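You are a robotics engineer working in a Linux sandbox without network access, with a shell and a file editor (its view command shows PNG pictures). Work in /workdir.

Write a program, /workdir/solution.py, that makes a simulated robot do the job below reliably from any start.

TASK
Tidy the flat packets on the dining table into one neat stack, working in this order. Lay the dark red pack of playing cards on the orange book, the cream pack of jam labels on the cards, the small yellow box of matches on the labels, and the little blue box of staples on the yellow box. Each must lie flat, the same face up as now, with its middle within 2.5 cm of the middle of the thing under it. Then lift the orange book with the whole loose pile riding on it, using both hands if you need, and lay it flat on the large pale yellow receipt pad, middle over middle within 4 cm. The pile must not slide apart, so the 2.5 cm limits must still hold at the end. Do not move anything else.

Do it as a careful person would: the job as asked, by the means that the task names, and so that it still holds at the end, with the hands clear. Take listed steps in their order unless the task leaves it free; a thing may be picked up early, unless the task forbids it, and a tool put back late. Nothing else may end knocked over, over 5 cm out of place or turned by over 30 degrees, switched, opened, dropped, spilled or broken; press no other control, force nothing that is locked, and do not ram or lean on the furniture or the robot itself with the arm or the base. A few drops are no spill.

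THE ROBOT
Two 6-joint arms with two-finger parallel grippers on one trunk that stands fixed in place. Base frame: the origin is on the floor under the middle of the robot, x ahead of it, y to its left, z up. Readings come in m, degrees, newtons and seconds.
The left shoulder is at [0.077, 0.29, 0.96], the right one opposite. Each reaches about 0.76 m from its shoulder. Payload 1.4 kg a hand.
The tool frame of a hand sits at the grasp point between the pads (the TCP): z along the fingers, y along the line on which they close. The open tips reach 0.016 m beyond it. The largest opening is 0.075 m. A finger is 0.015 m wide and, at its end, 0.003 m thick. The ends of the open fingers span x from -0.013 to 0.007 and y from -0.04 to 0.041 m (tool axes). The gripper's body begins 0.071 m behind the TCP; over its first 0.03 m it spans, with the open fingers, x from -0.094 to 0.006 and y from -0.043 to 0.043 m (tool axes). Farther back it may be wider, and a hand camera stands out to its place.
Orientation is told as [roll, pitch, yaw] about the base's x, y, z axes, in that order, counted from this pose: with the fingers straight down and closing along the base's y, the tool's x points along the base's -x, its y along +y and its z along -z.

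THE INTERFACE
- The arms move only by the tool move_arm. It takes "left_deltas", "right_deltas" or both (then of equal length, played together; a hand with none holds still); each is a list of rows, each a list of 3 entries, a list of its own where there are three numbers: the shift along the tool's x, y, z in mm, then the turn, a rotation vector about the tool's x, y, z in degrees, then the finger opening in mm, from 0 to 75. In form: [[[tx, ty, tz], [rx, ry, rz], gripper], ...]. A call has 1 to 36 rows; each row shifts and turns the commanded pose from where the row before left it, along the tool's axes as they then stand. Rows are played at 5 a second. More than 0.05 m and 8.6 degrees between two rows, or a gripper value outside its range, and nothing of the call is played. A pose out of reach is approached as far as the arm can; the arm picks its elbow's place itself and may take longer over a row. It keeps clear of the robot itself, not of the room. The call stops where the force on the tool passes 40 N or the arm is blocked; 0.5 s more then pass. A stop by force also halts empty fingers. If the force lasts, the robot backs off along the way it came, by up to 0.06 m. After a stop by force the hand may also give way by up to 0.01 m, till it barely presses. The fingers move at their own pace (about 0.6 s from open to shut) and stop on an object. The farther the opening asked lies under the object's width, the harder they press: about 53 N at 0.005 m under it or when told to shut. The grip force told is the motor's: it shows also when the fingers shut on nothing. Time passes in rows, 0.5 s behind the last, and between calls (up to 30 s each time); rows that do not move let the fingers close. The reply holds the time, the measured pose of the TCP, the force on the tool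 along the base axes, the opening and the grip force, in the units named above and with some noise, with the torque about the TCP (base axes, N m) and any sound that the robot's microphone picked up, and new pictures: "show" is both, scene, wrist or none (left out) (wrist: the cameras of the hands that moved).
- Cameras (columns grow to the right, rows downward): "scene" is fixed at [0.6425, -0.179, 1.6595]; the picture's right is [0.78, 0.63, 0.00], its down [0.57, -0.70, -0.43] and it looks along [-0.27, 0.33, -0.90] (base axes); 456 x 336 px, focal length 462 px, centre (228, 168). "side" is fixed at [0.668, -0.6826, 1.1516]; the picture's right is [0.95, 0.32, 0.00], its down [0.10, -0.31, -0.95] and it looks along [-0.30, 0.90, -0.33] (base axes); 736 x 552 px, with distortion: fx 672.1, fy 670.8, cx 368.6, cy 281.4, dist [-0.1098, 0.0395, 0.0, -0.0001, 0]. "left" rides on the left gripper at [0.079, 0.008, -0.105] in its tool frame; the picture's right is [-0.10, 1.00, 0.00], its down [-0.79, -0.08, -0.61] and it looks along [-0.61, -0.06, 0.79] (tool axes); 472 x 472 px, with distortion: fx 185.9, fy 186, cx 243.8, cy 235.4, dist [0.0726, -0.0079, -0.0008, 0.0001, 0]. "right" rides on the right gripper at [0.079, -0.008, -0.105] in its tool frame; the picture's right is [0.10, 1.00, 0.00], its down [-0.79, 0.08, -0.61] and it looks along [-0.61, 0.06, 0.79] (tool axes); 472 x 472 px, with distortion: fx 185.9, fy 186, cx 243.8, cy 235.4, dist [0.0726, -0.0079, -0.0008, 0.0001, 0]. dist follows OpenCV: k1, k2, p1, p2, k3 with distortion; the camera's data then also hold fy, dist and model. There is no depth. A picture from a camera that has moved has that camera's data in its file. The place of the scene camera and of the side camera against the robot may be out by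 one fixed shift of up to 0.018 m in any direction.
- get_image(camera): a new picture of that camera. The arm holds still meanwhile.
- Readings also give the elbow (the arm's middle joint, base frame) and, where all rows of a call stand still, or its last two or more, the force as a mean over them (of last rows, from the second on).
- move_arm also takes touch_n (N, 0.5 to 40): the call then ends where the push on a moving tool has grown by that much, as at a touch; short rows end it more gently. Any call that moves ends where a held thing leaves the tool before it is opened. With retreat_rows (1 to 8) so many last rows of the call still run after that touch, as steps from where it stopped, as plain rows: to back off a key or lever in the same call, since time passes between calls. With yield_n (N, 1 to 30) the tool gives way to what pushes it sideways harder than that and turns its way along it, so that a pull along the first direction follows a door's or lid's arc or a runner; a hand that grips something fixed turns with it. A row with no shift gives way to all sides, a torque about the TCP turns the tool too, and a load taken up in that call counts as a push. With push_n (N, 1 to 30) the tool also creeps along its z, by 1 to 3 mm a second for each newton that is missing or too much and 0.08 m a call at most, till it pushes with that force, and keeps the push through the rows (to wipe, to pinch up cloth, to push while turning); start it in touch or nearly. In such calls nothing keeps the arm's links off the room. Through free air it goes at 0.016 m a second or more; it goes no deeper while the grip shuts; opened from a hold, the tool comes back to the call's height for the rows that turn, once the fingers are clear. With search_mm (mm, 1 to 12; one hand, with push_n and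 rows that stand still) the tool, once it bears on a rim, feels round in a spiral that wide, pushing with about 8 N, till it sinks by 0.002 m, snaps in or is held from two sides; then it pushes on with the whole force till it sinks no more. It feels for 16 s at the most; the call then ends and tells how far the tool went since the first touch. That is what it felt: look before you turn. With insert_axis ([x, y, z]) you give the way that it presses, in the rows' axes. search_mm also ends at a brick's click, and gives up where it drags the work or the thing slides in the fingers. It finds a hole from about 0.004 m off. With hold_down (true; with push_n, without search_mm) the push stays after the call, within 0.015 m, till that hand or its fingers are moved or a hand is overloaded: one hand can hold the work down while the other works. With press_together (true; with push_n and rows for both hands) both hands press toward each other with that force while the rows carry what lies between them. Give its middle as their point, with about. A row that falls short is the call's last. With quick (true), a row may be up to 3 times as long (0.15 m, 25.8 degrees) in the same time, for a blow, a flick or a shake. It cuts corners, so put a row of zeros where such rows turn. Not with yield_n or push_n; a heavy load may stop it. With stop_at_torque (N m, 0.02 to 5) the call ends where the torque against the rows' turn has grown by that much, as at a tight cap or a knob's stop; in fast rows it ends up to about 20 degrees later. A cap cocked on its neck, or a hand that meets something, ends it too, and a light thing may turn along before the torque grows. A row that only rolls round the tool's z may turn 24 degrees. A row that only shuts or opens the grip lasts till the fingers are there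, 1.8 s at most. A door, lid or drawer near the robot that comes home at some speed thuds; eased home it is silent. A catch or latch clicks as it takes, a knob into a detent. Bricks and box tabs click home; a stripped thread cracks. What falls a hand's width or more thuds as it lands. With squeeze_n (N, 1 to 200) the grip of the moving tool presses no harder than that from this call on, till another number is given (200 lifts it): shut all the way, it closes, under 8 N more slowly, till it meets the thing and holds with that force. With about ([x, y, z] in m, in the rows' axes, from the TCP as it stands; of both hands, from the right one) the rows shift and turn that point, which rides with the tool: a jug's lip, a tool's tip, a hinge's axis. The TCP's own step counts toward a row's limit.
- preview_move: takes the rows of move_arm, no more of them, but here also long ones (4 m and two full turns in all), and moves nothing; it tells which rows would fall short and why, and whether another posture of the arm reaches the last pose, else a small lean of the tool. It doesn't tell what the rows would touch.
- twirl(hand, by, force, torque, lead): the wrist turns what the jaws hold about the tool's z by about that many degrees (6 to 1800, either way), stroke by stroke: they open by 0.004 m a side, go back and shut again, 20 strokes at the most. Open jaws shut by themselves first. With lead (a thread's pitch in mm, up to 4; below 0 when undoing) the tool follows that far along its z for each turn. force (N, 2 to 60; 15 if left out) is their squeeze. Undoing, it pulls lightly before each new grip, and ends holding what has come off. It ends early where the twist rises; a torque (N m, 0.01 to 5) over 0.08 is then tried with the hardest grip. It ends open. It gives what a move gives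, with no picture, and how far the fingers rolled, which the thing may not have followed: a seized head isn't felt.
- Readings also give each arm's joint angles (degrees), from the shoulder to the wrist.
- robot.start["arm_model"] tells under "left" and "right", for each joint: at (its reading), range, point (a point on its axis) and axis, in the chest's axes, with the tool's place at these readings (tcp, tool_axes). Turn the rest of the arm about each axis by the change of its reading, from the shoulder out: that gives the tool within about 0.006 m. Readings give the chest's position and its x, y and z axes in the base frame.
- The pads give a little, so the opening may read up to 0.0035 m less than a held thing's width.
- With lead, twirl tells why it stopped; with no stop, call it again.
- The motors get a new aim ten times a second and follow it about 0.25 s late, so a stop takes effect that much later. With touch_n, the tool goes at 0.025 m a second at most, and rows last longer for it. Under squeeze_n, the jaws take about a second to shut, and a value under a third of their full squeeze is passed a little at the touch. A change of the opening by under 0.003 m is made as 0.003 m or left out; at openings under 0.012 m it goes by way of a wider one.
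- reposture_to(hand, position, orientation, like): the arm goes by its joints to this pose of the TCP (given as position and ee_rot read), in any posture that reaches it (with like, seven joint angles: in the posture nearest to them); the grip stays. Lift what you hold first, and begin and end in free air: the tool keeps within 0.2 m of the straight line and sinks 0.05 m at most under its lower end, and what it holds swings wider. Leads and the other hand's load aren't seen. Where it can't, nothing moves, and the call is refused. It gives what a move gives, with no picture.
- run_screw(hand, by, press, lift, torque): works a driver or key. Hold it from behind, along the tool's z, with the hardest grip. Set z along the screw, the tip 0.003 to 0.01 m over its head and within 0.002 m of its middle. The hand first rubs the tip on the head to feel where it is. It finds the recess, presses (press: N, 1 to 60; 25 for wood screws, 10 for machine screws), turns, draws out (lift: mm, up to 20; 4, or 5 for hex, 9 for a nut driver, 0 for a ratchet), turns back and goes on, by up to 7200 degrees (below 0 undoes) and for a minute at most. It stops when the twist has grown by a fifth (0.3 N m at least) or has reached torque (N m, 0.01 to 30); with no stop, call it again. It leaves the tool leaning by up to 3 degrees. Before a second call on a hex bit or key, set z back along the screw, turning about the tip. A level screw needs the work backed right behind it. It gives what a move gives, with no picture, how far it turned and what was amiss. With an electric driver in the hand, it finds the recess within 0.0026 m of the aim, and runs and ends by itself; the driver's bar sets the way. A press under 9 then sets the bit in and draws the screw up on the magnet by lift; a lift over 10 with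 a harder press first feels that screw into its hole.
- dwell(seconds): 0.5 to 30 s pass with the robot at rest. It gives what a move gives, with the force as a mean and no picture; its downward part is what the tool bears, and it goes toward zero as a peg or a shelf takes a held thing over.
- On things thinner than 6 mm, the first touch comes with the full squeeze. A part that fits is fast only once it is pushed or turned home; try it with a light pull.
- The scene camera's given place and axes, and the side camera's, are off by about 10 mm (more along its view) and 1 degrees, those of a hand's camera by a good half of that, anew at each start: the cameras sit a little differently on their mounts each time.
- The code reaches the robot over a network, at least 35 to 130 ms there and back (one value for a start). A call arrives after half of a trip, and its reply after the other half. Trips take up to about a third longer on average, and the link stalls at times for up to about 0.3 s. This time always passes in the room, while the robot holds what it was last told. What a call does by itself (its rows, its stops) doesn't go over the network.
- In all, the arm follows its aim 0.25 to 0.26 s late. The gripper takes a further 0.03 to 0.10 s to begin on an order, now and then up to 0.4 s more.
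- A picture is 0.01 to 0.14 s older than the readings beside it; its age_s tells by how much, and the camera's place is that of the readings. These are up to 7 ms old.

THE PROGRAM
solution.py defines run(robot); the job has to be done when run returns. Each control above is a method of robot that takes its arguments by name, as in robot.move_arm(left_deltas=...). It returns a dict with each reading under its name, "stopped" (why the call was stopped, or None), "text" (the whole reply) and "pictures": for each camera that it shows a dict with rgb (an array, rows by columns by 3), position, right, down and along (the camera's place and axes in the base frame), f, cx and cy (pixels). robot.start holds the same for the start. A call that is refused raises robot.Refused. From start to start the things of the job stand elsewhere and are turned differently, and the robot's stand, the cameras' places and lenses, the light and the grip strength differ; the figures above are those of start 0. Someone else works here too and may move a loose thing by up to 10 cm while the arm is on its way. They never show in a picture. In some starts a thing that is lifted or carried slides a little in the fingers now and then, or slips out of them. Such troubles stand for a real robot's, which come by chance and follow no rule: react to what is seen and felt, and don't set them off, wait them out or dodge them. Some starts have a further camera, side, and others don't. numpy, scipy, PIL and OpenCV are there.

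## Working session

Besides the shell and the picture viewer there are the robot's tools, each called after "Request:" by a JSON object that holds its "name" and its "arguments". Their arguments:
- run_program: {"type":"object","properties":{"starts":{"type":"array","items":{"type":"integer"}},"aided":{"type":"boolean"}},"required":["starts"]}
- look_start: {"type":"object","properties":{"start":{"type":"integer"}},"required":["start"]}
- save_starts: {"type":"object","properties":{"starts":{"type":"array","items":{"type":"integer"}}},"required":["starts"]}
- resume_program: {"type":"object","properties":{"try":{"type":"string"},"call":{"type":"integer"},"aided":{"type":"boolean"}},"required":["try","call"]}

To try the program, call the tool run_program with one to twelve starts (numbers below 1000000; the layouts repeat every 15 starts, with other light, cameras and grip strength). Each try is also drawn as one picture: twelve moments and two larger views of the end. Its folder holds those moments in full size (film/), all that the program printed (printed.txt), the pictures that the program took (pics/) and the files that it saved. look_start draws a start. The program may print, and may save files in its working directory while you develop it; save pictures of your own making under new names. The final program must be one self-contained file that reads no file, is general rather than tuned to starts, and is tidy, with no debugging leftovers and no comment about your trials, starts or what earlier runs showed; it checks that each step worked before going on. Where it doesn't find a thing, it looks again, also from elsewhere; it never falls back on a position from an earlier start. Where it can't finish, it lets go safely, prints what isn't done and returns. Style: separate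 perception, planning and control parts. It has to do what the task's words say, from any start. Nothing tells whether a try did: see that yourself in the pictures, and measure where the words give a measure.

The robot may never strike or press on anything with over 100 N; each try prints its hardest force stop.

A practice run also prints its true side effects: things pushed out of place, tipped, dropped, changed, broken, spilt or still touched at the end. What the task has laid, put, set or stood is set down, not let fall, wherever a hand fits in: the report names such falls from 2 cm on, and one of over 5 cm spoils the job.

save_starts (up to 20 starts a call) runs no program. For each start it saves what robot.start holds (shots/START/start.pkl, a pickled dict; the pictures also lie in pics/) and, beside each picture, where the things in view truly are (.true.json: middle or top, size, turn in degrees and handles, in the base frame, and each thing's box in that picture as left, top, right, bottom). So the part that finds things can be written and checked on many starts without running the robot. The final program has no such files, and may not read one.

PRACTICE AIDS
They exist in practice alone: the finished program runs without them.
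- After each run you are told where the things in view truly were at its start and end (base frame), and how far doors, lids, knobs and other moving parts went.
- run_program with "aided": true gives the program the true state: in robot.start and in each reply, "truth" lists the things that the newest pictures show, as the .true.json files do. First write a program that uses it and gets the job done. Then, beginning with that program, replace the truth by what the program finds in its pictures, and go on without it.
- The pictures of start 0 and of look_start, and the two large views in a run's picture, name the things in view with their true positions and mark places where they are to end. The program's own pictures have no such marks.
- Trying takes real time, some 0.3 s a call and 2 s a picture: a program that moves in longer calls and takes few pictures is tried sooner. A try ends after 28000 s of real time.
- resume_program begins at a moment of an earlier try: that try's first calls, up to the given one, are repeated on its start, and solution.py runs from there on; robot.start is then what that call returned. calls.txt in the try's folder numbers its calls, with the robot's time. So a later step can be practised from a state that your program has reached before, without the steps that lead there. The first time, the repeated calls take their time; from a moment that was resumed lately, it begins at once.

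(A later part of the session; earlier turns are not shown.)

```bash
cd /workdir/dev && cat src/d_plan.py src/e_hand.py
```

```text
HOVER = 0.085
TIP_CORNER = np.array([0.007, 0.0, 0.016])
LEANS = np.radians([0, 10, 20, 25, 30, 35, 40, 44])
PLAYS = np.array([0.0035, 0.0055, 0.0075, 0.0100])  # between a finger and the thing it passes
RELAY_COST = 1.5
BOOK_WEIGHT = 12.0
CARRY_CLEARANCE = 0.040  # between the book and the pad, which the left hand has to pass over
BOOK_OFFSET = 0.026  # the most by which the book's middle is laid beside the pad's, to make room for the fingers
BOOK_BITES = {"left": (-0.068, 0.051, 0.0), "right": (-0.061, -0.046, 0.0)}  # the fingertips in the book's frame
BOOK_HEADINGS = {"left": np.radians(np.arange(-74, -49, 3)), "right": np.radians(np.arange(60, 76, 1.5))}


def leaning(heading, lean):
    """Tool axes with the fingers pointing down, tipped by `lean` toward `heading`."""
    return yawed(heading) @ turn([0, -lean, 0]) @ FINGERS_DOWN


def sideways(heading):
    """Tool axes with the fingers level, one above the other, and the camera on the robot's side of them."""
    sign = math.copysign(1, heading)
    return np.column_stack([sign * bearing(heading + math.pi / 2), sign * UP, bearing(heading)])


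def shortfall(value, comfortable, least):
    """A cost that is 0 from the comfortable value up, 4 at the least one and endless below that."""
    return np.where(value < least, np.inf, 4 * np.square(np.maximum(comfortable - value, 0) / (comfortable - least)))


def tip_height(thing):
    """How far the fingertips stay above the underside of a packet that they hold."""
    return 0.3 * thing.thickness if thing.thickness > 0.01 else 0.0005


def underside(thing):
    """Points round the underside of a thing."""
    rim = [[a, b, -1] for a in np.linspace(-1, 1, 4) for b in np.linspace(-1, 1, 3) if max(abs(a), abs(b)) == 1]
    return np.array(rim) * thing.half


@dataclass(frozen=True, eq=False)
class Grasp:
    """A way to hold a thing; `tool` is the tool's pose in the thing's frame."""
    side: str
    thing: Thing
    tool: Pose
    width: float


def packet_grasps(thing):
    for side, quarter, lean in itertools.product(SIDES, range(4), LEANS):
        width = thing.size[1 - quarter % 2]
        if width + 2 * PLAYS[2] < FULL_OPENING + 1e-6:
            axes = leaning(quarter * math.pi / 2, lean)
            position = axes @ [0.0, 0.0, -0.012]
            position[2] = tip_height(thing) - thing.half[2] - axes[2] @ TIP_CORNER
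            yield Grasp(side, thing, Pose(position, axes), width)


def book_grasps(side):
    for axes in map(sideways, BOOK_HEADINGS[side]):
        yield Grasp(side, BOOK, Pose(BOOK_BITES[side] - axes @ TIP_CORNER, axes), BOOK.thickness)


@dataclass
class BookPlan:
    """The right hand lifts the book by its overhang, the left one joins in, and both carry it to its place."""
    right: Grasp
    left: Grasp
    lifted: Pose
    above: Pose


class Planner:
    """Chooses grasps, places and routes that the arms reach with room to spare."""

    def __init__(self, scene, arms):
        self.scene, self.arms = scene, arms

    def gaps(self, positions, axes, balls, without=(), above=0.0):
        centres = positions[:, None] + balls[:, :3] @ axes.swapaxes(1, 2)
        return self.scene.distances(centres, without, above) - balls[:, 3]

    def plays(self, grasp, positions, axes, floor):
        """For tool poses: the best play for each of the two fingers, and the margin that is left."""
        plays = PLAYS[grasp.width + 2 * PLAYS < FULL_OPENING + 1e-6]
        gaps = np.array([self.gaps(positions, axes, finger_balls(grasp.width + 2 * play), [grasp.thing], floor + 0.002)
                         .reshape(len(positions), 2, -1).min(2) for play in plays])
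        margins = np.minimum(gaps, plays[:, None, None])
        return plays[margins.argmax(0)], margins.max(0).min(1)

    def approach(self, grasp):
        """The tool's pose and the opening with which to go round a packet where it now lies."""
        goal = self.scene.poses[grasp.thing] * grasp.tool
        plays = self.plays(grasp, goal.p[None], goal.R[None], self.scene.bottom(grasp.thing))[0][0]
        return goal.shifted(goal.R[:, 1] * (plays[0] - plays[1]) / 2), grasp.width + plays.sum()

    def costs(self, grasp, places):
        """The cost of taking or leaving a packet at each of the places (x, y, z, yaw), all at one height."""
        chain, frames = self.arms[grasp.side], yawed(places[:, 3])
        positions, axes = places[:, :3] + frames @ grasp.tool.p, frames @ grasp.tool.R
        costs = shortfall(self.gaps(positions, axes, HAND_BALLS, [grasp.thing]).min(1), 0.02, 0.0)
        costs += shortfall(self.plays(grasp, positions, axes, places[0, 2] - grasp.thing.half[2])[1], 0.0075, -0.005)
        costs += 0.3 * (1 - grasp.tool.R[2, 2] ** 2)
        angles = np.tile(chain.rest, (len(places), 1))
        for rise in (0.0, 0.05):
            if (left := np.isfinite(costs)).any():
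                angles[left], miss, askew = chain.solve(positions[left] + rise * UP, axes[left], angles[left], rounds=16)
                room = np.where((miss < 0.001) & (askew < rad(0.5)), chain.room(angles[left]), 0.0)
                costs[left] += shortfall(room, rad(14), rad(1)) / 2
        return costs

    def cost_here(self, grasp):
        pose = self.scene.poses[grasp.thing]
        return float(self.costs(grasp, np.array([[*pose.p, pose.yaw]]))[0])

    def onto(self, grasp, base):
        """The cost of laying a packet on its base, squarely if possible, and its pose there."""
        if base is None:
            return 0.0, None
        under, turns = self.scene.poses[base], np.radians(np.arange(0, 360, 15))
        centre = [*under.p[:2], self.scene.top(base) + grasp.thing.half[2]]
        costs = self.costs(grasp, np.c_[np.tile(centre, (len(turns), 1)), under.yaw + turns]) + 2 * abs(np.sin(turns))
        return float(costs.min()), lying(centre, under.yaw + turns[costs.argmin()])

    def relay_places(self, thing, base):
        """Free places on the table from which a packet can go on to its base, with their costs."""
        low, high = self.scene.table
        grid = np.meshgrid(np.arange(low[0], 0.6, 0.015), np.arange(low[1], high[1], 0.02),
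                           TABLE_Z + thing.half[2], np.radians(np.arange(0, 180, 15)))
        places = np.stack(grid, -1).reshape(-1, 4)
        rims = places[:, None, :3] + underside(thing) @ yawed(places[:, 3]).swapaxes(1, 2)
        costs = shortfall(self.scene.distances(rims, [thing], TABLE_Z + 0.002).min(1), 0.03, 0.008)
        for taken in self.scene.blocked:
            costs[np.linalg.norm(places[:, :2] - taken[:2], axis=1) < 0.08] = np.inf
        keep = np.isfinite(costs) & ((rims[..., :2] > low) & (rims[..., :2] < high)).all((1, 2))
        places, costs = places[keep], costs[keep]
        if base is not None and len(places):
            onward = sorted(((self.onto(g, base)[0], g) for g in packet_grasps(thing)), key=lambda item: item[0])
            costs += np.min([cost + self.costs(grasp, places) for cost, grasp in onward[:6]], 0)
        best = np.argsort(costs)[:400]
        return places[best], costs[best] + RELAY_COST

    def aside(self, grasp, relays, start):
        """The cost of the best relay place for this grasp, and the packet's pose there."""
        places, costs = relays
        if not len(places):
            return np.inf, None
        costs = costs + self.costs(grasp, places) + np.linalg.norm(places[:, :2] - start[:2], axis=1)
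        best = places[costs.argmin()]
        return float(costs.min()), lying(best[:3], best[3])

    def choose_grasp(self, thing, base):
        """The best grasp for bringing a packet to its base, by way of the table if need be; no base clears it away."""
        usable = sorted(((self.cost_here(g), g) for g in packet_grasps(thing)), key=lambda item: item[0])
        usable = [(cost, grasp) for cost, grasp in usable if np.isfinite(cost)]
        if not usable:
            raise Setback(f"no hand can take the {thing.name} where it lies")
        totals = np.array([cost + self.onto(grasp, base)[0] if base else np.inf for cost, grasp in usable])
        if totals.min() > usable[0][0] + RELAY_COST:
            relays = self.relay_places(thing, base)
            for k, (cost, grasp) in enumerate(usable):
                if cost + RELAY_COST < totals.min():
                    totals[k] = min(totals[k], cost + self.aside(grasp, relays, self.scene.poses[thing].p)[0])
        if not np.isfinite(totals.min()):
            raise Setback(f"there is nowhere to bring the {thing.name}")
        return usable[totals.argmin()][1]

    def choose_place(self, grasp, base, start):
        """Where to lay a held packet: its pose, and its base or None for the table."""
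        cost, pose = self.onto(grasp, base) if base else (np.inf, None)
        if cost > RELAY_COST:
            relay_cost, relay_pose = self.aside(grasp, self.relay_places(grasp.thing, base), start)
            if relay_cost < cost:
                return relay_pose, None
        if not np.isfinite(cost):
            raise Setback(f"there is nowhere to lay the {grasp.thing.name}")
        return pose, base

    def book_room(self, grasp, poses, weight):
        """The least distance of the commanded joints from their limits while a hand holds the book at the poses."""
        chain, tools = self.arms[grasp.side], [pose * grasp.tool for pose in poses]
        angles, miss, _ = chain.solve(np.array([tool.p for tool in tools]), np.array([tool.R for tool in tools]),
                                      np.radians([0, 65, 95, -75, 30, 90]), chain.low - rad(20), chain.high + rad(20))
        return float((chain.room(angles - chain.sag(angles, weight, grasp.tool.inverse().p)) - 10 * miss).min())

    def book_place(self, tools, yaw):
        """The book's pose on the pad, as near its middle as leaves the lower fingers free; and a cost."""
        steps = np.arange(-BOOK_OFFSET, BOOK_OFFSET + 0.001, 0.002)
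        offsets, level = np.stack(np.meshgrid(steps, steps, [0.0]), -1).reshape(-1, 3), yawed(yaw)
        offsets = offsets[np.linalg.norm(offsets, axis=1) <= BOOK_OFFSET + 1e-6]
        centres = np.array([*self.scene.poses[PAD].p[:2], self.scene.top(PAD) + BOOK.half[2]]) + offsets
        costs, fingers = np.linalg.norm(offsets, axis=1), finger_balls(BOOK.thickness)
        for tool in tools:
            hands = centres + level @ tool.p, np.tile(level @ tool.R, (len(centres), 1, 1))
            beside_pad = self.gaps(*hands, fingers, [t for t in THINGS if t is not PAD]).min(1)
            over_rest = self.gaps(*hands, fingers, [*PILE, PAD]).min(1)
            costs += 3 * np.maximum(0.015 - beside_pad, 0) + 5 * np.maximum(0.003 - over_rest, 0)
        return Pose(centres[costs.argmin()], level), float(costs.min())

    def book_plan(self):
        start, height = self.scene.poses[BOOK], self.scene.top(PAD) + CARRY_CLEARANCE + BOOK.half[2]
        lifted = Pose(np.array([start.p[0] + 0.02, start.p[1], height]), start.R)
        room, right = max(((self.book_room(grasp, [start, lifted], BOOK_WEIGHT), grasp) for grasp in book_grasps("right")),
                          key=lambda item: item[0])
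        options = []
        for left, yaw in itertools.product(book_grasps("left"), np.radians([-7, -5, -3, 0, 5])):
            place, cost = self.book_place([right.tool, left.tool], yaw)
            above = place.shifted(CARRY_CLEARANCE * UP)
            path = [lifted.toward(above, part) for part in np.linspace(0, 1, 5)] + [place]
            rooms = [self.book_room(grasp, path, BOOK_WEIGHT / 2) for grasp in (left, right)]
            options.append((np.minimum(rooms, rad(8)).sum() - 3 * cost, min(rooms), BookPlan(right, left, lifted, above)))
        _, least, plan = max(options, key=lambda item: item[0])
        say("book plan", "rooms", math.degrees(room), math.degrees(least), "headings", [math.degrees(math.atan2(g.tool.R[1, 2], g.tool.R[0, 2])) for g in (plan.right, plan.left)], "yaw", math.degrees(plan.above.yaw), "offset", plan.above.p - self.scene.poses[PAD].p)
        if min(room, least) < rad(-20):
            raise Setback("the hands cannot carry the book from where it lies")
        return plan

    def route(self, side, angles, goal, opening, held=None):
        """Three legs of postures to a goal: up, across on the lowest clear level, and down."""
        chain = self.arms[side]
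        start, balls = chain.pose(angles), np.vstack([finger_balls(opening), HAND_BALLS])
        if held:
            rim = held.tool.inverse().apply(underside(held.thing))
            balls = np.vstack([balls, np.c_[rim, np.zeros(len(rim))]])
        end = chain.solve(goal.p[None], goal.R[None])[0][0]
        best = (-np.inf, None)
        for rise in np.arange(0.0, 0.2, 0.015):
            level = min(start.p[2], goal.p[2]) + rise
            tops = np.array([[*pose.p[:2], max(level, pose.p[2])] for pose in (start, goal)])
            corners = [angles, *chain.solve(tops, np.array([start.R, goal.R]), np.array([angles, end]))[0], end]
            legs = [np.linspace(a, b, 2 + int(abs(b - a).max() / rad(3))) for a, b in zip(corners, corners[1:])]
            links, radii = chain.link_balls(legs[1])
            gap = min(self.gaps(*chain.forward(legs[1])[:2], balls).min(), (self.scene.distances(links) - radii).min())
            best = max(best, (gap - 0.02 * rise, legs), key=lambda item: item[0])
            if gap > 0.025:
                break
        return [leg[1:] for leg in best[1] if abs(leg[-1] - leg[0]).max() > rad(0.3)]


# ======================================================================================
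# Control
# ======================================================================================

FEEL_STEP = 0.0025
ROWS_A_CALL = 36


def play(commands, **options):
    """One call of the robot: each hand's commanded pose runs through its list of poses, one a row."""
    robot, deltas = next(iter(commands)).robot, {}
    for hand, poses in commands.items():
        steps = [a.inverse() * b for a, b in zip([hand.command, *poses], poses)]
        deltas[hand.side + "_deltas"] = [[(1000 * step.p).tolist(), np.degrees(turn_vector(step.R)).tolist(),
                                          1000 * hand.grip] for step in steps]
    try:
        reply = robot.move_arm(**deltas, **options)
    except robot.Refused as refusal:
        raise Setback(f"a move was refused: {refusal}") from None
    short = "out of reach" in reply["text"]
    for hand, poses in commands.items():
        hand.read(reply)
        hand.command = hand.reading if short or reply["stopped"] else poses[-1]
    if reply["stopped"]:
        raise Setback(f"a move was {reply['stopped']}")
    return not short


def send(commands, step):
    """Lead each hand's commanded pose through its poses, at most `step` a row. Returns whether they got there."""
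    rows = {hand: [hand.command] for hand in commands}
    for goals in zip(*commands.values()):
        legs = [(poses, poses[-1], goal) for poses, goal in zip(rows.values(), goals)]
        count = max(math.ceil(max(np.linalg.norm(b.p - a.p) / step, a.angle_to(b) / rad(7), 1)) for _, a, b in legs)
        for poses, a, b in legs:
            poses += [a.toward(b, (k + 1) / count) for k in range(count)]
    return all(play({hand: poses[first:first + ROWS_A_CALL] for hand, poses in rows.items()})
               for first in range(1, len(next(iter(rows.values()))), ROWS_A_CALL))


class Hand:
    """One arm with its gripper and camera. `reading` and `command` are the robot's poses; all others are true ones."""

    def __init__(self, robot, side):
        self.robot, self.side = robot, side
        self.nominal = Chain(robot.start, side)
        self.calibration = Calibration(self.nominal)
        self.read(robot.start)
        self.command, self.grip = self.reading, FULL_OPENING
        self.view = View(robot.start["pictures"][side])
        self.mount = calibrate_mount(self.view, self.reading.inverse() * self.view.camera, self.opening)[0]
        self.orient(())

    def read(self, reply):
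        axes = Rotation.from_euler("xyz", reply[self.side + "_ee_rot"], degrees=True).as_matrix()
        self.reply, self.opening = reply, reply[self.side + "_opening"]
        self.reading = Pose(np.array(reply[self.side + "_position"]), axes @ FINGERS_DOWN)
        self.angles = self.solved(self.reading, np.radians(reply[self.side + "_joint angles"])[self.nominal.moving])

    def solved(self, reading, seed):
        low, high = self.nominal.limits
        return self.nominal.solve(reading.p[None], reading.R[None], seed, low - rad(5), high + rad(5))[0][0]

    @property
    def chain(self):
        return self.calibration.chain

    @property
    def pose(self):
        return self.chain.pose(self.angles)

    @property
    def lead(self):
        """By how much the commanded joint angles are ahead of the measured ones."""
        return self.solved(self.command, self.angles) - self.angles

    def place_view(self, held=()):
        self.view.camera = self.pose * self.mount
        self.view.bodies = gripper_bodies(self.pose, self.opening) + list(held)

    def orient(self, held):
        """Learn how the hand is truly turned from its newest picture, and give that picture its camera's true pose."""
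        self.place_view(held)
        camera_axes, doubt = squared_up(self.view, self.view.usable_without(self.view.bodies, 6))
        seen = Pose(self.pose.p, camera_axes @ self.mount.R.T)
        if doubt < rad(0.5) and seen.angle_to(self.reading) < rad(12):
            self.calibration.learn(self.angles, axes=seen.R)
        self.place_view()

    def correct(self, by):
        """Learn that the hand is truly so much further on than was believed."""
        self.calibration.learn(self.angles, position=self.pose.p + by)
        self.view.camera, self.view.bodies = self.view.camera.shifted(by), [body + by for body in self.view.bodies]

    def look(self, held=()):
        play({self: [self.command]}, show="wrist")
        self.view = View(self.reply["pictures"][self.side])
        self.orient(held)
        return self.view

    def follow(self, postures):
        """Move through postures without feedback; the hand must not bear much weight."""
        if np.linalg.norm(self.command.p - self.reading.p) > 0.02 or self.command.angle_to(self.reading) > rad(3):
            self.command = self.reading
        return send({self: [self.nominal.pose(angles) for angles in postures]}, 0.03)

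    def nudge(self, goal):
        """Shift the command by what the measured pose lacks of a near goal; small errors of turn are let be."""
        pose, chain, lead = self.pose, self.chain, self.lead
        axes = turn(shrunk(turn_vector(goal.R @ pose.R.T), rad(0.6))) @ pose.R
        angles = chain.solve(goal.p[None], axes[None], self.angles, chain.low - lead, chain.high - lead)[0][0]
        send({self: [self.nominal.pose(angles + lead)]}, 0.008)

    def settle(self, goal, within=0.002, tries=4, stride=0.06):
        """Nudge the hand to a goal, along the straight line to it."""
        start = self.pose
        count = math.ceil(np.linalg.norm(goal.p - start.p) / stride)
        for k in range(1, count):
            self.nudge(start.toward(goal, k / count))
        for _ in range(tries):
            if np.linalg.norm(goal.p - self.pose.p) < within and goal.angle_to(self.pose) < rad(1.5):
                break
            self.nudge(goal)

    def feel(self, goal, way, early, late):
        """Creep along `way` toward `goal` until something stops the hand, at most `late` beyond it.

        Returns whether it was stopped. A stop more than `early` before the goal is a setback.
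        """
        stalls = []
        for _ in range(40):
            gone = (self.pose.p - goal.p) @ way
            if gone >= late - 0.4 * FEEL_STEP:
                break
            before, step = self.command, FEEL_STEP * (1.6 if gone < -early - 0.004 else 1.0)
            aside = goal.p + gone * way - self.pose.p
            self.nudge(Pose(self.pose.p + shrunk(aside, 0.0004) + step * way, goal.R))
            stalled = (self.pose.p - goal.p) @ way - gone < 0.3 * step
            stalls = stalls + [before] if stalled else []
            if len(stalls) >= (2 if gone > -early else 4):
                send({self: stalls[:1]}, 0.008)
                if gone <= -early:
                    raise Setback(f"the {self.side} hand met something {-1000 * gone:.0f} mm early")
                return True
        return False

    def set_grip(self, opening, squeeze=None):
        self.grip = float(np.clip(opening, 0.0, FULL_OPENING))
        play({self: [self.command]}, **({} if squeeze is None else {"squeeze_n": squeeze}))
        for _ in range(4):
            before = self.opening
            play({self: [self.command]})
            if abs(self.opening - before) < 0.0005:
                break

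    def holds(self, width, within=0.006):
        return self.grip == 0.0 and abs(self.opening - width) < within


class Hold:
    """One hand's hold on the book. `tool` is its pose on the book, `handle` its pose on the carrier's aim."""

    def __init__(self, hand, tool, aim):
        self.hand, self.chain, self.lead = hand, hand.chain, hand.lead
        self.tool, self.handle = tool, aim.inverse() * hand.pose
        self.load = (0.0, np.zeros(3))

    def commands(self, aims, load):
        """Commands that bring the book to the aims while the hand's load changes evenly to the given one."""
        chain, angles, commands = self.chain, self.hand.angles[None], []
        for k, aim in enumerate(aims):
            goal, part = aim * self.handle, (k + 1) / len(aims)
            for _ in range(2):
                lead = self.lead - (1 - part) * chain.sag(angles, *self.load) - part * chain.sag(angles, *load)
                angles = chain.solve(goal.p[None], goal.R[None], angles, chain.low - lead, chain.high - lead)[0]
            commands.append(self.hand.nominal.pose((angles + lead)[0]))
        self.load = load
        return commands


class Carrier:
    """Carries the book with one hand or both; their commands lead by what the soft joints give under its weight."""

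    def __init__(self, pose):
        self.aim, self.holds = pose, []

    @property
    def pose(self):
        """The book's pose as the hands' readings tell it."""
        poses = [hold.hand.pose * hold.tool.inverse() for hold in self.holds]
        return poses[0].toward(poses[-1], 0.5)

    def join(self, hand, tool):
        """Let a hand that has closed on the book take up its share of the weight."""
        self.holds.append(Hold(hand, tool, self.aim))
        self.lead_to(self.aim, 10)

    def saw(self, pose):
        for hold in self.holds:
            hold.tool = pose.inverse() * hold.hand.pose

    def lead_to(self, aim, rows=1):
        count = math.ceil(max(np.linalg.norm(aim.p - self.aim.p) / 0.006, aim.angle_to(self.aim) / rad(1), rows))
        aims = [self.aim.toward(aim, (k + 1) / count) for k in range(count)]
        self.aim, commands = aim, {}
        for hold in self.holds:
            centre = hold.tool.inverse().apply([0.0, hold.tool.p[1] if len(self.holds) > 1 else 0.0, 0.0])
            commands[hold.hand] = hold.commands(aims, (BOOK_WEIGHT / len(self.holds), centre))
        if not send(commands, 0.012):
            raise Setback("the arms fall short with the book")
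        if not any(hold.hand.holds(BOOK.thickness, 0.0025) for hold in self.holds):
            raise Setback("the book has slipped in the fingers")

    def bring(self, goal, within=0.005, tries=1, stride=0.04):
        """Carry the book to a goal; after each stride the aim makes up for what the book lacks."""
        start = self.pose
        count = math.ceil(np.linalg.norm(goal.p - start.p) / stride)
        for target in [start.toward(goal, k / count) for k in range(1, count)] + [goal] * tries:
            pose = self.pose
            if np.linalg.norm(goal.p - pose.p) < within and goal.angle_to(pose) < rad(2):
                break
            swing = shrunk(turn_vector(target.R @ pose.R.T), rad(0.3))
            self.lead_to(Pose(self.aim.p + target.p - pose.p, turn(0.7 * swing) @ self.aim.R))
            say("   carry", self.pose.p, np.degrees(turn_vector(self.pose.R)), "aim", self.aim.p, np.degrees(turn_vector(self.aim.R)), [(h.hand.opening, np.degrees(h.hand.angles).round().tolist()) for h in self.holds])

    def lower(self, place):
        """Sink in short steps until the book stops sinking. Returns whether it has come down to its place."""
        stalls = 0
        for _ in range(12):
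            lacking = place.p - self.pose.p
            step = float(np.clip(0.002 - lacking[2], 0.004, 0.008))
            self.lead_to(self.aim.shifted(shrunk(lacking * [1, 1, 0], 0.002) * (not stalls) - step * UP))
            height = self.pose.p[2] - place.p[2]
            stalls = stalls + 1 if -lacking[2] - height < 0.3 * step else 0
            say("   lower", 1000 * (self.pose.p - place.p), np.degrees(turn_vector(self.pose.R)), "aim", self.aim.p)
            if height < -0.002 or stalls > max(height, 0.0) / 0.005:
                break
        return height < 0.006

    def slacken(self):
        """Take the lead out of the commands until the hands no longer sink: then they bear nothing."""
        for _ in range(6):
            before = {hold.hand: hold.hand.reading for hold in self.holds}
            send({hand: [reading] for hand, reading in before.items()}, 0.003)
            if all(np.linalg.norm(hand.reading.p - reading.p) < 0.0015 for hand, reading in before.items()):
                break
```

```bash
cd /workdir/dev && cat src/f_job.py
```

```text
PACKET_SQUEEZE, FULL_SQUEEZE = 15.0, 200.0
WELL_PLACED, STILL_PLACED, ON_THE_PAD = 0.015, 0.020, 0.039
MOST_SETBACKS, MOST_STEPS = 8, 60

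# Where the hands look from, as (x, y, z, lean in degrees): a first round, and another if that one leaves doubt.
LOOKOUTS = ({"left": [(0.38, 0.30, 0.97, 5), (0.38, 0.10, 0.97, 5), (0.42, 0.12, 1.02, 35)],
             "right": [(0.38, -0.02, 0.97, 5), (0.40, -0.22, 0.97, 5), (0.40, -0.15, 1.02, 35)]},
            {"left": [(0.46, 0.38, 0.99, 15), (0.48, 0.20, 1.00, 15), (0.46, 0.04, 1.00, 20)],
             "right": [(0.48, -0.10, 1.00, 15), (0.46, -0.34, 0.99, 15), (0.34, -0.12, 0.97, 20)]})


def parking(side):
    sign = 1 if side == "left" else -1
    return Pose(np.array([0.27, sign * 0.47, 0.98]), leaning(sign * rad(20), rad(10)))


def if_possible():
    """Context for an action that the job can do without."""
    return contextlib.suppress(Setback)


class Job:
    """Does one step at a time, each chosen from what is believed about the scene."""

    def __init__(self, robot):
        self.hands = {side: Hand(robot, side) for side in SIDES}
        self.scene = Scene()
        self.held = self.base = None
        self.ways_out, self.trusted, self.fallen = {}, {}, set()
        self.unsure = True

    @property
    def planner(self):
        return Planner(self.scene, {side: hand.chain for side, hand in self.hands.items()})

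    # ---- moving about ----

    def travel(self, hand, goal):
        for _ in range(3):
            legs = self.planner.route(hand.side, hand.angles, goal, hand.opening, self.held)
            if not legs or all(map(hand.follow, legs)) and flat_distance(hand.pose.p, hand.chain.pose(legs[-1][-1]).p) < 0.02:
                return
        raise Setback(f"the {hand.side} hand does not get where it is sent")

    def park(self, hand):
        if flat_distance(hand.pose.p, parking(hand.side).p) > 0.03:
            self.travel(hand, parking(hand.side))

    def take_turn(self, side):
        """The hand that is to work next, with the other one out of its way."""
        self.park(self.hands[SIDES[1 - SIDES.index(side)]])
        return self.hands[side]

    def withdraw(self):
        """Bring hands that are among the things back into free air."""
        for hand, goals in list(self.ways_out.items()):
            for goal in goals:
                hand.settle(goal, 0.006, 2)
            del self.ways_out[hand]

    # ---- looking ----

    def trust_calibrations(self):
        self.trusted = {hand: copy.deepcopy(hand.calibration) for hand in self.hands.values()}

    def restore_calibrations(self):
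        """Forget what the hands have learnt under load or in a step that went wrong."""
        for hand, calibration in self.trusted.items():
            hand.calibration = copy.deepcopy(calibration)

    def survey(self):
        """Find all things, looking from further places if the first round leaves doubt."""
        scene, views, before = self.scene, [], dict(self.scene.poses)
        self.restore_calibrations()
        for lookouts in LOOKOUTS:
            for side in SIDES:
                hand = self.take_turn(side)
                hand.set_grip(FULL_OPENING)
                for *position, lean in lookouts[side]:
                    self.travel(hand, Pose(np.array(position), leaning(0.0, rad(lean))))
                    views.append(hand.look())
            scene.poses = dict(before)
            merits = scene.locate_all(views)
            say("merits", *[f"{_SHORT[t]} {m:.2f}" for t, m in merits.items()])
            if min(merits[thing] for thing in (*PILE, PAD)) > SURE - 0.1:
                break
        believe(self.scene)
        if missing := [thing.name for thing in (*PILE, PAD) if thing not in scene.poses]:
            raise Setback("cannot find the " + ", the ".join(missing))
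        if scene.table is None:
            corners = np.vstack([scene.corners(thing) for thing in scene.poses])[:, :2]
            scene.table = corners.min(0), corners.max(0)
        self.unsure = False

    def sight(self, hand, thing, least=RECOGNISED):
        """A thing in the hand's newest picture, near where it is believed to be."""
        known, sighting = self.scene.poses[thing], self.scene.track(hand.view, thing, 0.022)
        note("sight", hand, thing, sighting)
        if sighting.merit(known) < least or abs(wrap(sighting.pose.yaw - known.yaw)) > rad(10):
            self.scene.refuted.append((thing, known))
            raise Setback(f"the {thing.name} is not where it was")
        return sighting.pose

    def gauge(self, hand, thing, least=RECOGNISED):
        """Learn where the hand truly is from where its camera sees a thing."""
        known, seen = self.scene.poses[thing], self.sight(hand, thing, least)
        say("  gauge", 1000 * (known.p - seen.p))
        hand.correct(known.p - seen.p)
        self.scene.poses[thing] = lying(known.p, seen.yaw)

    def measure(self, hand, thing):
        """Learn where a thing lies from where the hand's camera sees it."""
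        seen = self.sight(hand, thing)
        self.scene.move(thing, lying([*seen.p[:2], self.scene.poses[thing].p[2]], seen.yaw))

    def glance(self, hand, things, share=0.6):
        """Measure those of the things that the hand's newest picture shows clearly."""
        scene = self.scene
        for thing in things:
            known = scene.poses.get(thing)
            if known and scene.finder(hand.view, thing, known.p[2]).share_seen(known) > share:
                sighting = scene.track(hand.view, thing, 0.015)
                note("glance", hand, thing, sighting)
                if sighting.quality > SURE:
                    scene.poses[thing] = lying([*sighting.pose.p[:2], known.p[2]], sighting.pose.yaw)

    def look_holding(self, hand):
        """Take a picture, and see how the packet sits between the fingers."""
        grasp = self.held
        view = hand.look([(hand.pose * grasp.tool.inverse()).apply(CORNER_SIGNS * grasp.thing.half)])
        if not hand.holds(grasp.width):
            raise Setback(f"the {grasp.thing.name} has left the fingers")
        finder, expected = Finder(view, grasp.thing, view.bodies), hand.pose * grasp.tool.inverse()
        sighting = finder.refine(expected, 0.003, rad(2), 0.002, rad(2))
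        if sighting.merit(expected) < SURE:
            wider = finder.refine(expected, 0.008, rad(2), 0.005, rad(8))
            sighting = max(sighting, wider, key=lambda s: s.merit(expected))
        note("held", hand, grasp.thing, sighting)
        say("  in hand", 1000 * (sighting.pose.p - expected.p), math.degrees(sighting.pose.angle_to(expected)), hand.opening)
        if sighting.merit(expected) > RECOGNISED:
            self.held = replace(grasp, tool=sighting.pose.inverse() * hand.pose)
        hand.place_view([(hand.pose * self.held.tool.inverse()).apply(CORNER_SIGNS * grasp.thing.half)])

    # ---- the packets ----

    def pick(self, thing, base):
        scene, grasp = self.scene, self.planner.choose_grasp(thing, base)
        hand = self.take_turn(grasp.side)
        say("pick", thing.name, grasp.side, "lean", np.degrees(np.arccos(-grasp.tool.R[2, 2])).round(), "width", grasp.width)
        goal, opening = self.planner.approach(grasp)
        hand.set_grip(opening)
        self.travel(hand, goal.shifted(HOVER * UP))
        overlap = thing.thickness - tip_height(thing)
        for height in (overlap + 0.014, overlap + 0.008):
            hand.look()
            self.gauge(hand, thing)
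            self.glance(hand, [t for t in PACKETS if t is not thing and t not in scene.riders(BOOK)])
            goal, opening = self.planner.approach(grasp)
            if abs(opening - hand.grip) > 0.001:
                hand.set_grip(opening)
            if flat_distance(hand.pose.p, goal.p) > 0.008:
                hand.settle(Pose(np.array([*goal.p[:2], hand.pose.p[2]]), goal.R), 0.005, 1)
            self.ways_out[hand] = [goal.shifted(HOVER * UP)]
            hand.settle(goal.shifted(height * UP))
        on_packet = any(thing in scene.riders(t) for t in PACKETS)
        late = 0.0 if tip_height(thing) > 0.002 else -0.002 if on_packet else 0.003
        hand.feel(goal, -UP, overlap - 0.004, late)
        hand.set_grip(0.0, PACKET_SQUEEZE)
        if not hand.holds(grasp.width):
            hand.set_grip(opening)
            scene.refuted.append((thing, scene.poses[thing]))
            raise Setback(f"the fingers did not close on the {thing.name}")
        tool = scene.poses[thing].inverse() * hand.pose
        self.held = replace(grasp, tool=Pose(tool.p - grasp.tool.R[:, 1] * (tool.p @ grasp.tool.R[:, 1]), grasp.tool.R))
        scene.forget(thing)
        self.fallen.discard(thing)
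        self.withdraw()

    def release(self, hand, place):
        """Open the fingers from the packet that has been lowered to its place, and leave it."""
        grasp, self.held = self.held, None
        centre = (hand.pose * grasp.tool.inverse()).p
        self.scene.poses[grasp.thing] = lying([*centre[:2], place.p[2]], place.yaw)
        self.ways_out[hand] = [hand.pose.shifted(0.065 * UP)]
        hand.set_grip(grasp.width + 2 * PLAYS[1])
        self.withdraw()

    def lay(self, base):
        """Lay the held packet on its base if that can be reached, else on a free part of the table."""
        scene, hand, thing = self.scene, self.hands[self.held.side], self.held.thing
        place, base = self.planner.choose_place(self.held, base, hand.pose.p)
        say("lay", thing.name, "on", base and base.name, place.p, math.degrees(place.yaw))
        hover = (place * self.held.tool).shifted((0.055 if base else HOVER) * UP)
        self.travel(hand, hover)
        self.look_holding(hand)
        if base:
            self.gauge(hand, base)
        self.ways_out[hand] = [hover]
        hand.settle((place * self.held.tool).shifted(0.015 * UP))
        self.look_holding(hand)
        tips = self.held.tool.apply(TIP_CORNER)[2] + thing.half[2]
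        scene.blocked.append(place.p)
        hand.feel(place * self.held.tool, -UP, 0.008, min(0.003, tips - 0.001))
        scene.blocked.pop()
        self.release(hand, place)
        hand.look()
        if base:
            with if_possible():
                self.gauge(hand, BOOK)
        self.measure(hand, thing)

    def lay_anywhere(self):
        """Lower the held packet to whatever is straight under it."""
        hand, thing = self.hands[self.held.side], self.held.thing
        pose = hand.pose * self.held.tool.inverse()
        place = lying([*pose.p[:2], self.scene.ground(thing, pose.p) + thing.half[2]], pose.yaw)
        with if_possible():
            hand.feel(hand.pose.shifted(place.p - pose.p), -UP, 0.01, 0.003)
        self.release(hand, place)

    def notice_loss(self):
        """Take note if the held packet has left the fingers."""
        if self.held and not self.hands[self.held.side].holds(self.held.width):
            self.scene.last_seen[self.held.thing] = self.hands[self.held.side].pose.p
            self.fallen.add(self.held.thing)
            self.held, self.unsure = None, True

    def next_packet(self):
        """The packet to move next and its base, which is None if it only has to get out of the way."""
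        scene = self.scene
        for base, thing in zip(PILE, PACKETS):
            if thing in self.fallen or not scene.lies_on(thing, base, STILL_PLACED if scene.riders(thing) else WELL_PLACED):
                place = scene.poses[base]
                in_the_way = scene.riders(thing) + [t for t in scene.riders(base) if t is not thing
                                                    and flat_distance(scene.poses[t].p, place.p) < 0.11]
                return (max(in_the_way, key=scene.top), None) if in_the_way else (thing, base)
        return None

    # ---- the book ----

    def overlook(self):
        """Look down on the book and the pad together."""
        hand = self.take_turn("left")
        hand.set_grip(FULL_OPENING)
        self.travel(hand, Pose(np.array([0.45, self.scene.poses[PAD].p[1] - 0.09, 1.03]), leaning(0.0, rad(35))))
        hand.look()
        return hand

    def look_at_book(self, hand, expected):
        """Take a picture from beside the book, with the pile left out of the room's edges."""
        self.scene.move(BOOK, expected)
        hand.look([self.scene.corners(thing) for thing in PILE])

    def see_book(self, hand, expected):
        """The pose of the book, which may be tilted, in the hand's newest picture; else the expected one."""
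        finder = Finder(hand.view, BOOK, hand.view.bodies)
        sighting = max((finder.refine(expected, doubt, 5 * doubt, doubt, 6 * doubt) for doubt in (0.003, 0.008)),
                       key=lambda s: s.quality)
        note("watch", hand, BOOK, sighting)
        say("  watch", 1000 * (sighting.pose.p - expected.p), np.degrees(turn_vector(sighting.pose.R)), "believed", np.degrees(turn_vector(expected.R)))
        self.scene.move(BOOK, sighting.pose if sighting.quality > PLAUSIBLE else expected)
        return self.scene.poses[BOOK]

    def watch_book(self, carrier, hand):
        """See from a hand's camera how the lifted book lies in the hands."""
        self.look_at_book(hand, carrier.pose)
        carrier.saw(self.see_book(hand, carrier.pose))

    def close_on_book(self, hand):
        hand.set_grip(0.0, FULL_SQUEEZE)
        if not hand.holds(BOOK.thickness, 0.003):
            hand.set_grip(BOOK.thickness + 0.016)
            raise Setback(f"the {hand.side} hand did not close on the book")

    def take_book(self, grasp):
        """Put the right hand's fingers round the overhang until the lower one meets the book underneath, and close."""
        scene, hand = self.scene, self.hands["right"]
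        hand.set_grip(BOOK.thickness + 0.016)
        for height, move, least in ((0.05, self.travel, PLAUSIBLE), (0.002, Hand.settle, EDGE_ON)):
            goal = (scene.poses[BOOK] * grasp.tool).shifted(0.001 * UP)
            way = goal.R[:, 2]
            goal = Pose(goal.p, turn(rad(2) * goal.R[:, 0]) @ goal.R)
            before = goal.shifted(-0.052 * way)
            move(hand, before.shifted(height * UP))
            self.ways_out[hand] = [before.shifted(0.002 * UP), before.shifted(0.07 * UP)]
            hand.look()
            self.gauge(hand, BOOK, least)
        hand.settle(goal.shifted(-0.041 * way))
        hand.feel(goal, way, 0.016, 0.003)
        self.close_on_book(hand)
        return hand, Pose(scene.poses[BOOK].inverse().apply(hand.pose.p) * [1, 1, 0], grasp.tool.R)

    def lift_book(self, carrier, plan):
        """Raise the book level with the right hand, then close the left hand on its other edge."""
        hand = self.hands["left"]
        carrier.bring(carrier.aim.shifted(0.015 * UP), tries=2)
        for goal in (carrier.pose.toward(plan.lifted, 0.5), plan.lifted):
            self.watch_book(carrier, hand)
            carrier.bring(Pose(goal.p, plan.lifted.R), tries=3)
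        for away in (0.040, 0.0):
            self.watch_book(carrier, hand)
            hand.settle(carrier.pose * plan.left.tool.shifted([0.0, away, 0.0]), 0.003, 3, 0.025)
        self.close_on_book(hand)
        carrier.join(hand, carrier.pose.inverse() * hand.pose)

    def carry_book(self, carrier, plan):
        """Bring the book over the pad with both hands and lower it, with the lower fingers beside the pad."""
        left, right = (self.hands[side] for side in SIDES)
        self.watch_book(carrier, right)
        carrier.bring(plan.above)
        self.watch_book(carrier, left)
        self.look_at_book(right, carrier.pose)
        right.place_view([self.scene.corners(BOOK)])
        with if_possible():
            self.gauge(right, PAD)
        right.view.bodies.pop()
        carrier.saw(self.see_book(right, carrier.pose))
        place, _ = self.planner.book_place([hold.tool for hold in carrier.holds], plan.above.yaw)
        say("book place", place.p - self.scene.poses[PAD].p, _, [h.tool.apply(TIP_CORNER) for h in carrier.holds])
        for retreat in (0.0, 0.007):
            place = place.shifted([-retreat, 0.0, 0.0])
            carrier.bring(place.shifted(0.020 * UP), 0.003, 2)
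            if carrier.lower(place):
                break

    def let_go_of_book(self, carrier):
        """Draw the fingers out from the resting book, one hand after the other, until the picture shows them clear."""
        carrier.slacken()
        book = carrier.pose
        for hold in carrier.holds:
            hand = hold.hand
            hand.set_grip(BOOK.thickness + 0.012)
            way = hand.pose.R[:, 2] * [1, 1, 0]
            for _ in range(3):
                bite = BOOK.half[1] - abs(book.inverse().apply(hand.pose.apply(TIP_CORNER))[1])
                say("  bite", hand.side, bite, hand.pose.p[2] - book.p[2])
                if bite < -0.015:
                    break
                clear = hand.pose.shifted(-way * (bite + 0.03) / abs(way @ book.R[:, 1]) - 0.002 * UP)
                hand.settle(clear, 0.006, 3, 0.010)
                self.look_at_book(hand, book)
                book = self.see_book(hand, book)
            self.ways_out[hand] = [hand.pose.shifted(0.06 * UP - 0.005 * way)]

    def move_book(self):
        scene, left = self.scene, self.overlook()
        self.gauge(left, BOOK)
        self.measure(left, PAD)
        self.glance(left, [CREAM_BOOK, *PACKETS])
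        believe(scene)
        if self.next_packet():
            return
        self.trust_calibrations()
        start, plan = scene.poses[BOOK], self.planner.book_plan()
        waiting = plan.lifted * plan.left.tool.shifted([0.0, 0.055, 0.0])
        left.set_grip(BOOK.thickness + 0.022)
        self.travel(left, waiting)
        left.look()
        with if_possible():
            self.gauge(left, BOOK)
        self.ways_out[left] = [waiting, waiting.shifted(0.03 * UP)]
        carrier, first_hold = Carrier(start), self.take_book(plan.right)
        try:
            carrier.join(*first_hold)
            self.lift_book(carrier, plan)
            self.carry_book(carrier, plan)
        except Setback:
            if len(carrier.holds) == 1:
                with if_possible():
                    left.settle(waiting, 0.006, 2)
                    carrier.bring(start.shifted(0.015 * UP))
                    carrier.lower(start)
            raise
        finally:
            self.let_go_of_book(carrier)
        self.withdraw()
        self.check_book()

    def check_book(self):
        """See how the book and its pile have come to lie."""
        scene = self.scene
        self.restore_calibrations()
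        book = scene.poses[BOOK]
        scene.move(BOOK, lying([*book.p[:2], scene.top(PAD) + BOOK.half[2]], book.yaw))
        hand = self.overlook()
        self.measure(hand, BOOK)
        self.glance(hand, [PAD], share=0.15)
        self.glance(hand, PACKETS[:-1])
        self.measure(hand, PACKETS[-1])
        believe(scene)

    # ---- the order of work ----

    def step(self):
        """Do the next thing that is needed. Returns whether there was one."""
        self.notice_loss()
        self.withdraw()
        if self.held:
            self.lay(None if self.unsure else self.base)
        elif self.unsure:
            self.survey()
        elif move := self.next_packet():
            self.base = move[1]
            self.pick(*move)
        elif not self.scene.lies_on(BOOK, PAD, ON_THE_PAD):
            self.move_book()
        else:
            return False
        return True

    def wind_up(self):
        """Leave the hands empty and clear of everything."""
        with if_possible():
            self.withdraw()
        for lay in (lambda: self.lay(None), self.lay_anywhere):
            self.notice_loss()
            if self.held:
                with if_possible():
                    lay()
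        for hand in self.hands.values():
            with if_possible():
                self.park(hand)

    def report(self):
        goals = [(thing, base, STILL_PLACED) for base, thing in zip(PILE, PACKETS)] + [(BOOK, PAD, ON_THE_PAD)]
        undone = [f"the {thing.name} does not lie on the middle of the {base.name}"
                  for thing, base, within in goals if not self.scene.lies_on(thing, base, within)]
        if self.unsure:
            undone.append("the last state could not be confirmed")
        print("Not done: " + "; ".join(undone) + "." if undone else "Done: the book lies on the pad with its pile.")

    def carry_out(self):
        setbacks = 0
        for _ in range(MOST_STEPS):
            try:
                if not self.step():
                    break
                self.trust_calibrations()
            except Setback as setback:
                print(f"Setback: {setback}.")
                say(f"Setback: {setback}.")
                setbacks, self.unsure = setbacks + 1, True
                if setbacks > MOST_SETBACKS:
                    break
        self.wind_up()
        self.report()


def run(robot):
    Job(robot).carry_out()
```

```bash
cd /workdir/dev && cat k8.py k7.py ex_same.py lib.py dump.py show.py bk2.py; ls ../runs
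```

```text
from lib import *
def G(side,h,bite):
    ax=sideways(rad(h)); return Grasp(side,BOOK,Pose(np.array(bite)-ax@TIP_CORNER,ax),0.036)
def tipped(b,pitch,roll,dx,dy):
    R=turn(np.radians([roll,pitch,0])); piv=np.array([0.1,-0.045-dy,-0.018])
    return Pose(b.apply(piv)+[dx,dy,0]-R@piv,R)
for s in (0,1,8):
    d,_=load(s); P=layout(s); sc=Scene(); sc.poses={KINDS[k]:p for k,p in P.items() if KINDS[k] not in PACKETS}
    pl=Planner(sc,{side:Chain(d,side) for side in SIDES}); b=sc.poses[BOOK]
    print('layout',s,b.p)
    for pitch,roll,dx,dy in ((9,3,0,0),(9,3,-0.015,0),(9,3,-0.015,-0.02),(8,5,-0.015,0),(10,0,-0.015,0),(7,7,-0.015,0),(9,3,-0.03,0),(9,3,0,-0.04)):
        pose=tipped(b,pitch,roll,dx,dy)
        print(' ',(pitch,roll,dx,dy),'z',round(pose.p[2],3),'R',[(h,round(math.degrees(pl.book_room(G('right',h,BOOK_BITES['right']),[pose],6)))) for h in (70,75,80)])
        out=[]
        for h in (-35,-45,-55,-65):
            g=G('left',h,BOOK_BITES['left']); t=pose*g.tool
            gf=pl.gaps(t.p[None],t.R[None],finger_balls(0.05),[BOOK],0.76).min(); gh=pl.gaps(t.p[None],t.R[None],HAND_BALLS,[BOOK],0.76).min()
            out.append((h,round(math.degrees(pl.book_room(g,[pose],0))),round(math.degrees(pl.book_room(g,[pose],6))),'f',round(1000*gf),'h',round(1000*gh)))
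        print('        L',out)
    for name,pose in (('lifted',lying([0.59,b.p[1],0.893],0)),('lifted p4',Pose(np.array([0.59,b.p[1],0.885]),turn([0,rad(4),0]))),('mid',lying([0.605,b.p[1]+0.11,0.893],rad(-3))),('place',lying([0.617,b.p[1]+0.214,0.853],rad(-5)))):
        print('  ',name,[(h,round(math.degrees(pl.book_room(G('left',h,BOOK_BITES['left']),[pose],6)))) for h in (-35,-45,-55,-65)],'R',[(h,round(math.degrees(pl.book_room(G('right',h,BOOK_BITES['right']),[pose],6)))) for h in (70,75,80)])
from lib import *
def G(side,h,bite):
    ax=sideways(rad(h)); return Grasp(side,BOOK,Pose(np.array(bite)-ax@TIP_CORNER,ax),0.036)
for s in (0,1,8):
    d,_=load(s); P=layout(s); sc=Scene(); sc.poses={KINDS[k]:p for k,p in P.items() if KINDS[k] not in PACKETS}
    pl=Planner(sc,{side:Chain(d,side) for side in SIDES}); b=sc.poses[BOOK]
    print('layout',s,b.p)
    def ang(g,pose):
        ch=pl.arms[g.side]; t=pose*g.tool
        a,m,_=ch.solve(t.p[None],t.R[None],np.radians([0,65,95,-75,30,90]),ch.low-rad(30),ch.high+rad(30)); return np.degrees(a[0]).round().astype(int).tolist()
    for dx in (0,0.03,0.05,0.07):
        pose=b.shifted([-dx,0,0])
        print(' dx',dx,'R',[(h,round(math.degrees(pl.book_room(G('right',h,BOOK_BITES['right']),[pose],0))),round(math.degrees(pl.book_room(G('right',h,BOOK_BITES['right']),[pose],6)))) for h in (55,65,75,85,95)], ang(G('right',75,BOOK_BITES['right']),pose))
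        out=[]
        for h in (-20,-35,-45,-55,-65,-75):
            g=G('left',h,BOOK_BITES['left']); t=pose*g.tool
            gap=pl.gaps(t.p[None],t.R[None],np.vstack([finger_balls(0.05),HAND_BALLS]),[BOOK],0.76)
            out.append((h,round(math.degrees(pl.book_room(g,[pose],0))),round(math.degrees(pl.book_room(g,[pose],6))),round(1000*gap.min())))
        print('        L',out,ang(G('left',-55,BOOK_BITES['left']),pose))

_REPLAY = ("/workdir/runs/013_start5/rec.pkl", 217)
def run(robot):
    L = _pickle.load(open(_REPLAY[0], "rb"))
    robot.old = []
    def show(i, o):
        T = {x["name"]: x for x in o.get("truth") or []}
        print(i, o["time_s"], o["right_position"], o["right_ee_rot"], o["right_opening"], o["right_grip_force"], o["right_ft_force"], [(T[n]["centre"], T[n]["tilt"]) for n in ("confitures cookery book", "pack of playing cards") if n in T])
    for i in range(4):
        show("still", robot.move_arm(right_deltas=[[[0, 0, 0], [0, 0, 0], 0]]))
    for row in L[218][1]["right_deltas"] * 2:
        half = [[v / 2 for v in row[0]], [v / 2 for v in row[1]], 0]
        for _ in range(2):
            show("up", robot.move_arm(right_deltas=[half]))
import sys,glob; sys.path.insert(0,'/workdir/dev')
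_src=''.join(open(f).read() for f in sorted(glob.glob('/workdir/dev/src/*.py')))
open('/workdir/dev/_all.py','w').write(_src)
from _all import *
from data import load, NAMES
from mont import mont
KINDS=dict(cards=CARDS,labels=LABELS,matches=MATCHES,staples=STAPLES,book=BOOK,pad=PAD,red=BINDER)
def true_pose(k,t):
    off={'cards':90,'pad':90,'book':90,'red':90}.get(k,0)
    c=np.array(t['centre'],float)
    if k=='red': c[2]=0.7665
    yaw=t['yaw']+off if k!='book' else 0
    return lying(c,rad(yaw))
def read_pose(o,h):
    return Pose(np.array(o[h+'_position']),Rotation.from_euler('xyz',o[h+'_ee_rot'],degrees=True).as_matrix()@FINGERS_DOWN)
def draw(view,items,scale=2,usable=None):
    im=cv2.resize(view.rgb[...,::-1],None,fx=scale,fy=scale,interpolation=cv2.INTER_CUBIC)
    if usable is not None:
        m=cv2.resize(usable,None,fx=scale,fy=scale,interpolation=cv2.INTER_NEAREST); im[m==0]=im[m==0]//2+40
    for thing,pose,col in items:
        m=box_model(thing,110); c=view.camera
        P,_,w,_=m.edges(((pose.p-c.p)@c.R)[None],(c.R.T@pose.R)[None])
        for u,ww in zip(view.pixels(P[0]),w[0]):
            if ww>0 and abs(u).max()<5000: cv2.circle(im,tuple(np.rint((u+.5)*scale-.5).astype(int).tolist()),1,col,-1)
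    return im
np.set_printoptions(precision=3,suppress=True,linewidth=200)
import pickle,time
KINDS.update(under=LOWER_BOOK,cons=CREAM_BOOK,laptop=LAPTOP)
def layout(s):
    d,T=load(s%15); by=T['book']['centre'][1]
    P={k:true_pose(k,T[k]) for k in('cards','labels','matches','staples','book','pad')}
    P['under']=lying([0.57,by+0.03,0.77],0); P['cons']=lying([0.64,by+0.22,0.803],rad(2)); P['red']=lying([0.63,by+0.238,0.7665],0); P['laptop']=lying([0.618,by-0.415,0.765],rad(-3))
    return P
def views_of(path,most=1000):
    rec=pickle.load(open(path,'rb'))
    class R: start=rec[0][2]
    H={s:Hand(R,s) for s in('left','right')}; out=[]
    for i,(n,k,o) in enumerate(rec[1:],1):
        if sum(v.name!='scene' for v in out)>=most: break
        for c,p in (o.get('pictures') or {}).items():
            if c=='scene':
                v=View(p); v.camera=Pose(v.camera.p,squared_up(v,v.usable,rad(1.5))[0])
            elif c in H: H[c].read(o); v=H[c].view=View(p); H[c].orient(())
            else: continue
            v.name=c; v.call=i; v.reply=o; out.append(v)
    return out
import _all as _A
_A.say=lambda *a: print(*[round(float(x),3) if isinstance(x,float) else x for x in a])
_A.note=lambda *a: None
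_A.believe=lambda *a: None
import sys,pickle,numpy as np
np.set_printoptions(precision=4,suppress=True,linewidth=250)
L=pickle.load(open(f'/workdir/runs/{sys.argv[1]}/rec.pkl','rb'))
a,b=int(sys.argv[2]),int(sys.argv[3]); sides=sys.argv[4:] or ['right']
for i in range(a,b+1):
    n,k,o=L[i]
    s=f"{i} t{o['time_s']:.1f} {n} "
    for sd in sides:
        d=k.get(sd+'_deltas')
        s+=f"{sd[0]} rows {len(d) if d else 0} "
        if d: s+=f"sum {np.sum([r[0] for r in d],0).round(1)} {np.sum([r[1] for r in d],0).round(1)} g{d[-1][2]:.0f} "
        s+=f"p {np.array(o[sd+'_position'])} r {np.array(o[sd+'_ee_rot'])} F {np.array(o[sd+'_ft_force'])} M {np.array(o[sd+'_moment'])} op {o[sd+'_opening']} gf {o[sd+'_grip_force']} "
    s+=f"{o['stopped'] or ''} {'PIC' if o.get('pictures') else ''}"
    ex=[l for l in o['text'].split('\n') if 'sound' in l or 'left the' in l or 'slid' in l or 'slip' in l]
    print(s,ex or '')
"""show.py rundir call [call ...] : pictures with the sightings drawn in"""
from lib import *
BY={t.name:t for t in THINGS}
rec=pickle.load(open(f'../runs/{sys.argv[1]}/rec.pkl','rb'))
notes=[n for _,k,_ in rec for n in k.get('notes',[])]
ims=[]
for c in map(int,sys.argv[2:]):
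    o=rec[c][2]
    for side,p in (o.get('pictures') or {}).items():
        v=View(p); im=cv2.resize(v.rgb[...,::-1],None,fx=1.5,fy=1.5,interpolation=cv2.INTER_CUBIC)
        for n in notes:
            if n[1]==c and n[2]==side:
                cam=Pose(n[6],n[7]); th=BY[n[3]]; m=box_model(th,110)
                P,_,w,_=m.edges(((n[4]-cam.p)@cam.R)[None],(cam.R.T@n[5])[None])
                for u,ww in zip(v.pixels(P[0]),w[0]):
                    if ww>0 and abs(u).max()<5000: cv2.circle(im,tuple(np.rint((u+.5)*1.5-.5).astype(int).tolist()),1,(0,255,0) if n[0]!='glance' else (255,255,0),-1)
        im=np.ascontiguousarray(im[::-1,::-1]); cv2.putText(im,f'{c} {side}',(5,20),0,0.7,(0,0,255),2); ims.append(im)
while len(ims)%2 and len(ims)>1: ims.append(ims[0]*0)
n=3 if len(ims)%3==0 else min(2,len(ims))
cv2.imwrite('m.png',np.vstack([np.hstack(ims[i:i+n]) for i in range(0,len(ims),n)]))
from lib import *
for r in sys.argv[1:]:
    rec=pickle.load(open(f'../runs/{r}/rec.pkl','rb')); print('==',r)
    on=False;base=None;lastl=0
    for i,(n,k,o) in enumerate(rec[1:-1],1):
        tool=read_pose(o,'right')
        rows=k.get('right_deltas')
        if rows: on=rows[-1][2]==0 and abs(tool.R[2,2])<0.3
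        if not on: base=None; continue
        T={t['name']:t for t in o.get('truth') or []}
        b=T.get('confitures cookery book'); c=T.get('pack of playing cards') or T.get('box of staples')
        if b is None: continue
        rel=tool.inverse().apply(b['centre'])
        if base is None: base=rel
        if rows: print(i,f"{o['time_s']:.1f}",'rel',(1000*(rel-base)).round(0),'c',b['centre'],'tilt',c and c['tilt'],'op',o['right_opening'],o['left_opening'],'gf',o['right_grip_force'],'F',o['right_ft_force'],'M',o['right_moment'], 'LF',o['left_ft_force'][2])
002_start0
003_start0
006_start0
006_start1
007_start0
007_start11
007_start13
007_start2
007_start27
007_start32
007_start44
007_start5
007_start51
007_start54
007_start55
007_start8
008_start0
008_start3
009_start0
010_start0
011_start16
011_start22
011_start3
011_start5
012_start16
012_start22
012_start3
012_start8
013_start12
013_start14
013_start32
013_start4
013_start5
013_start51
013_start54
013_start55
014_start5
015_start5
```

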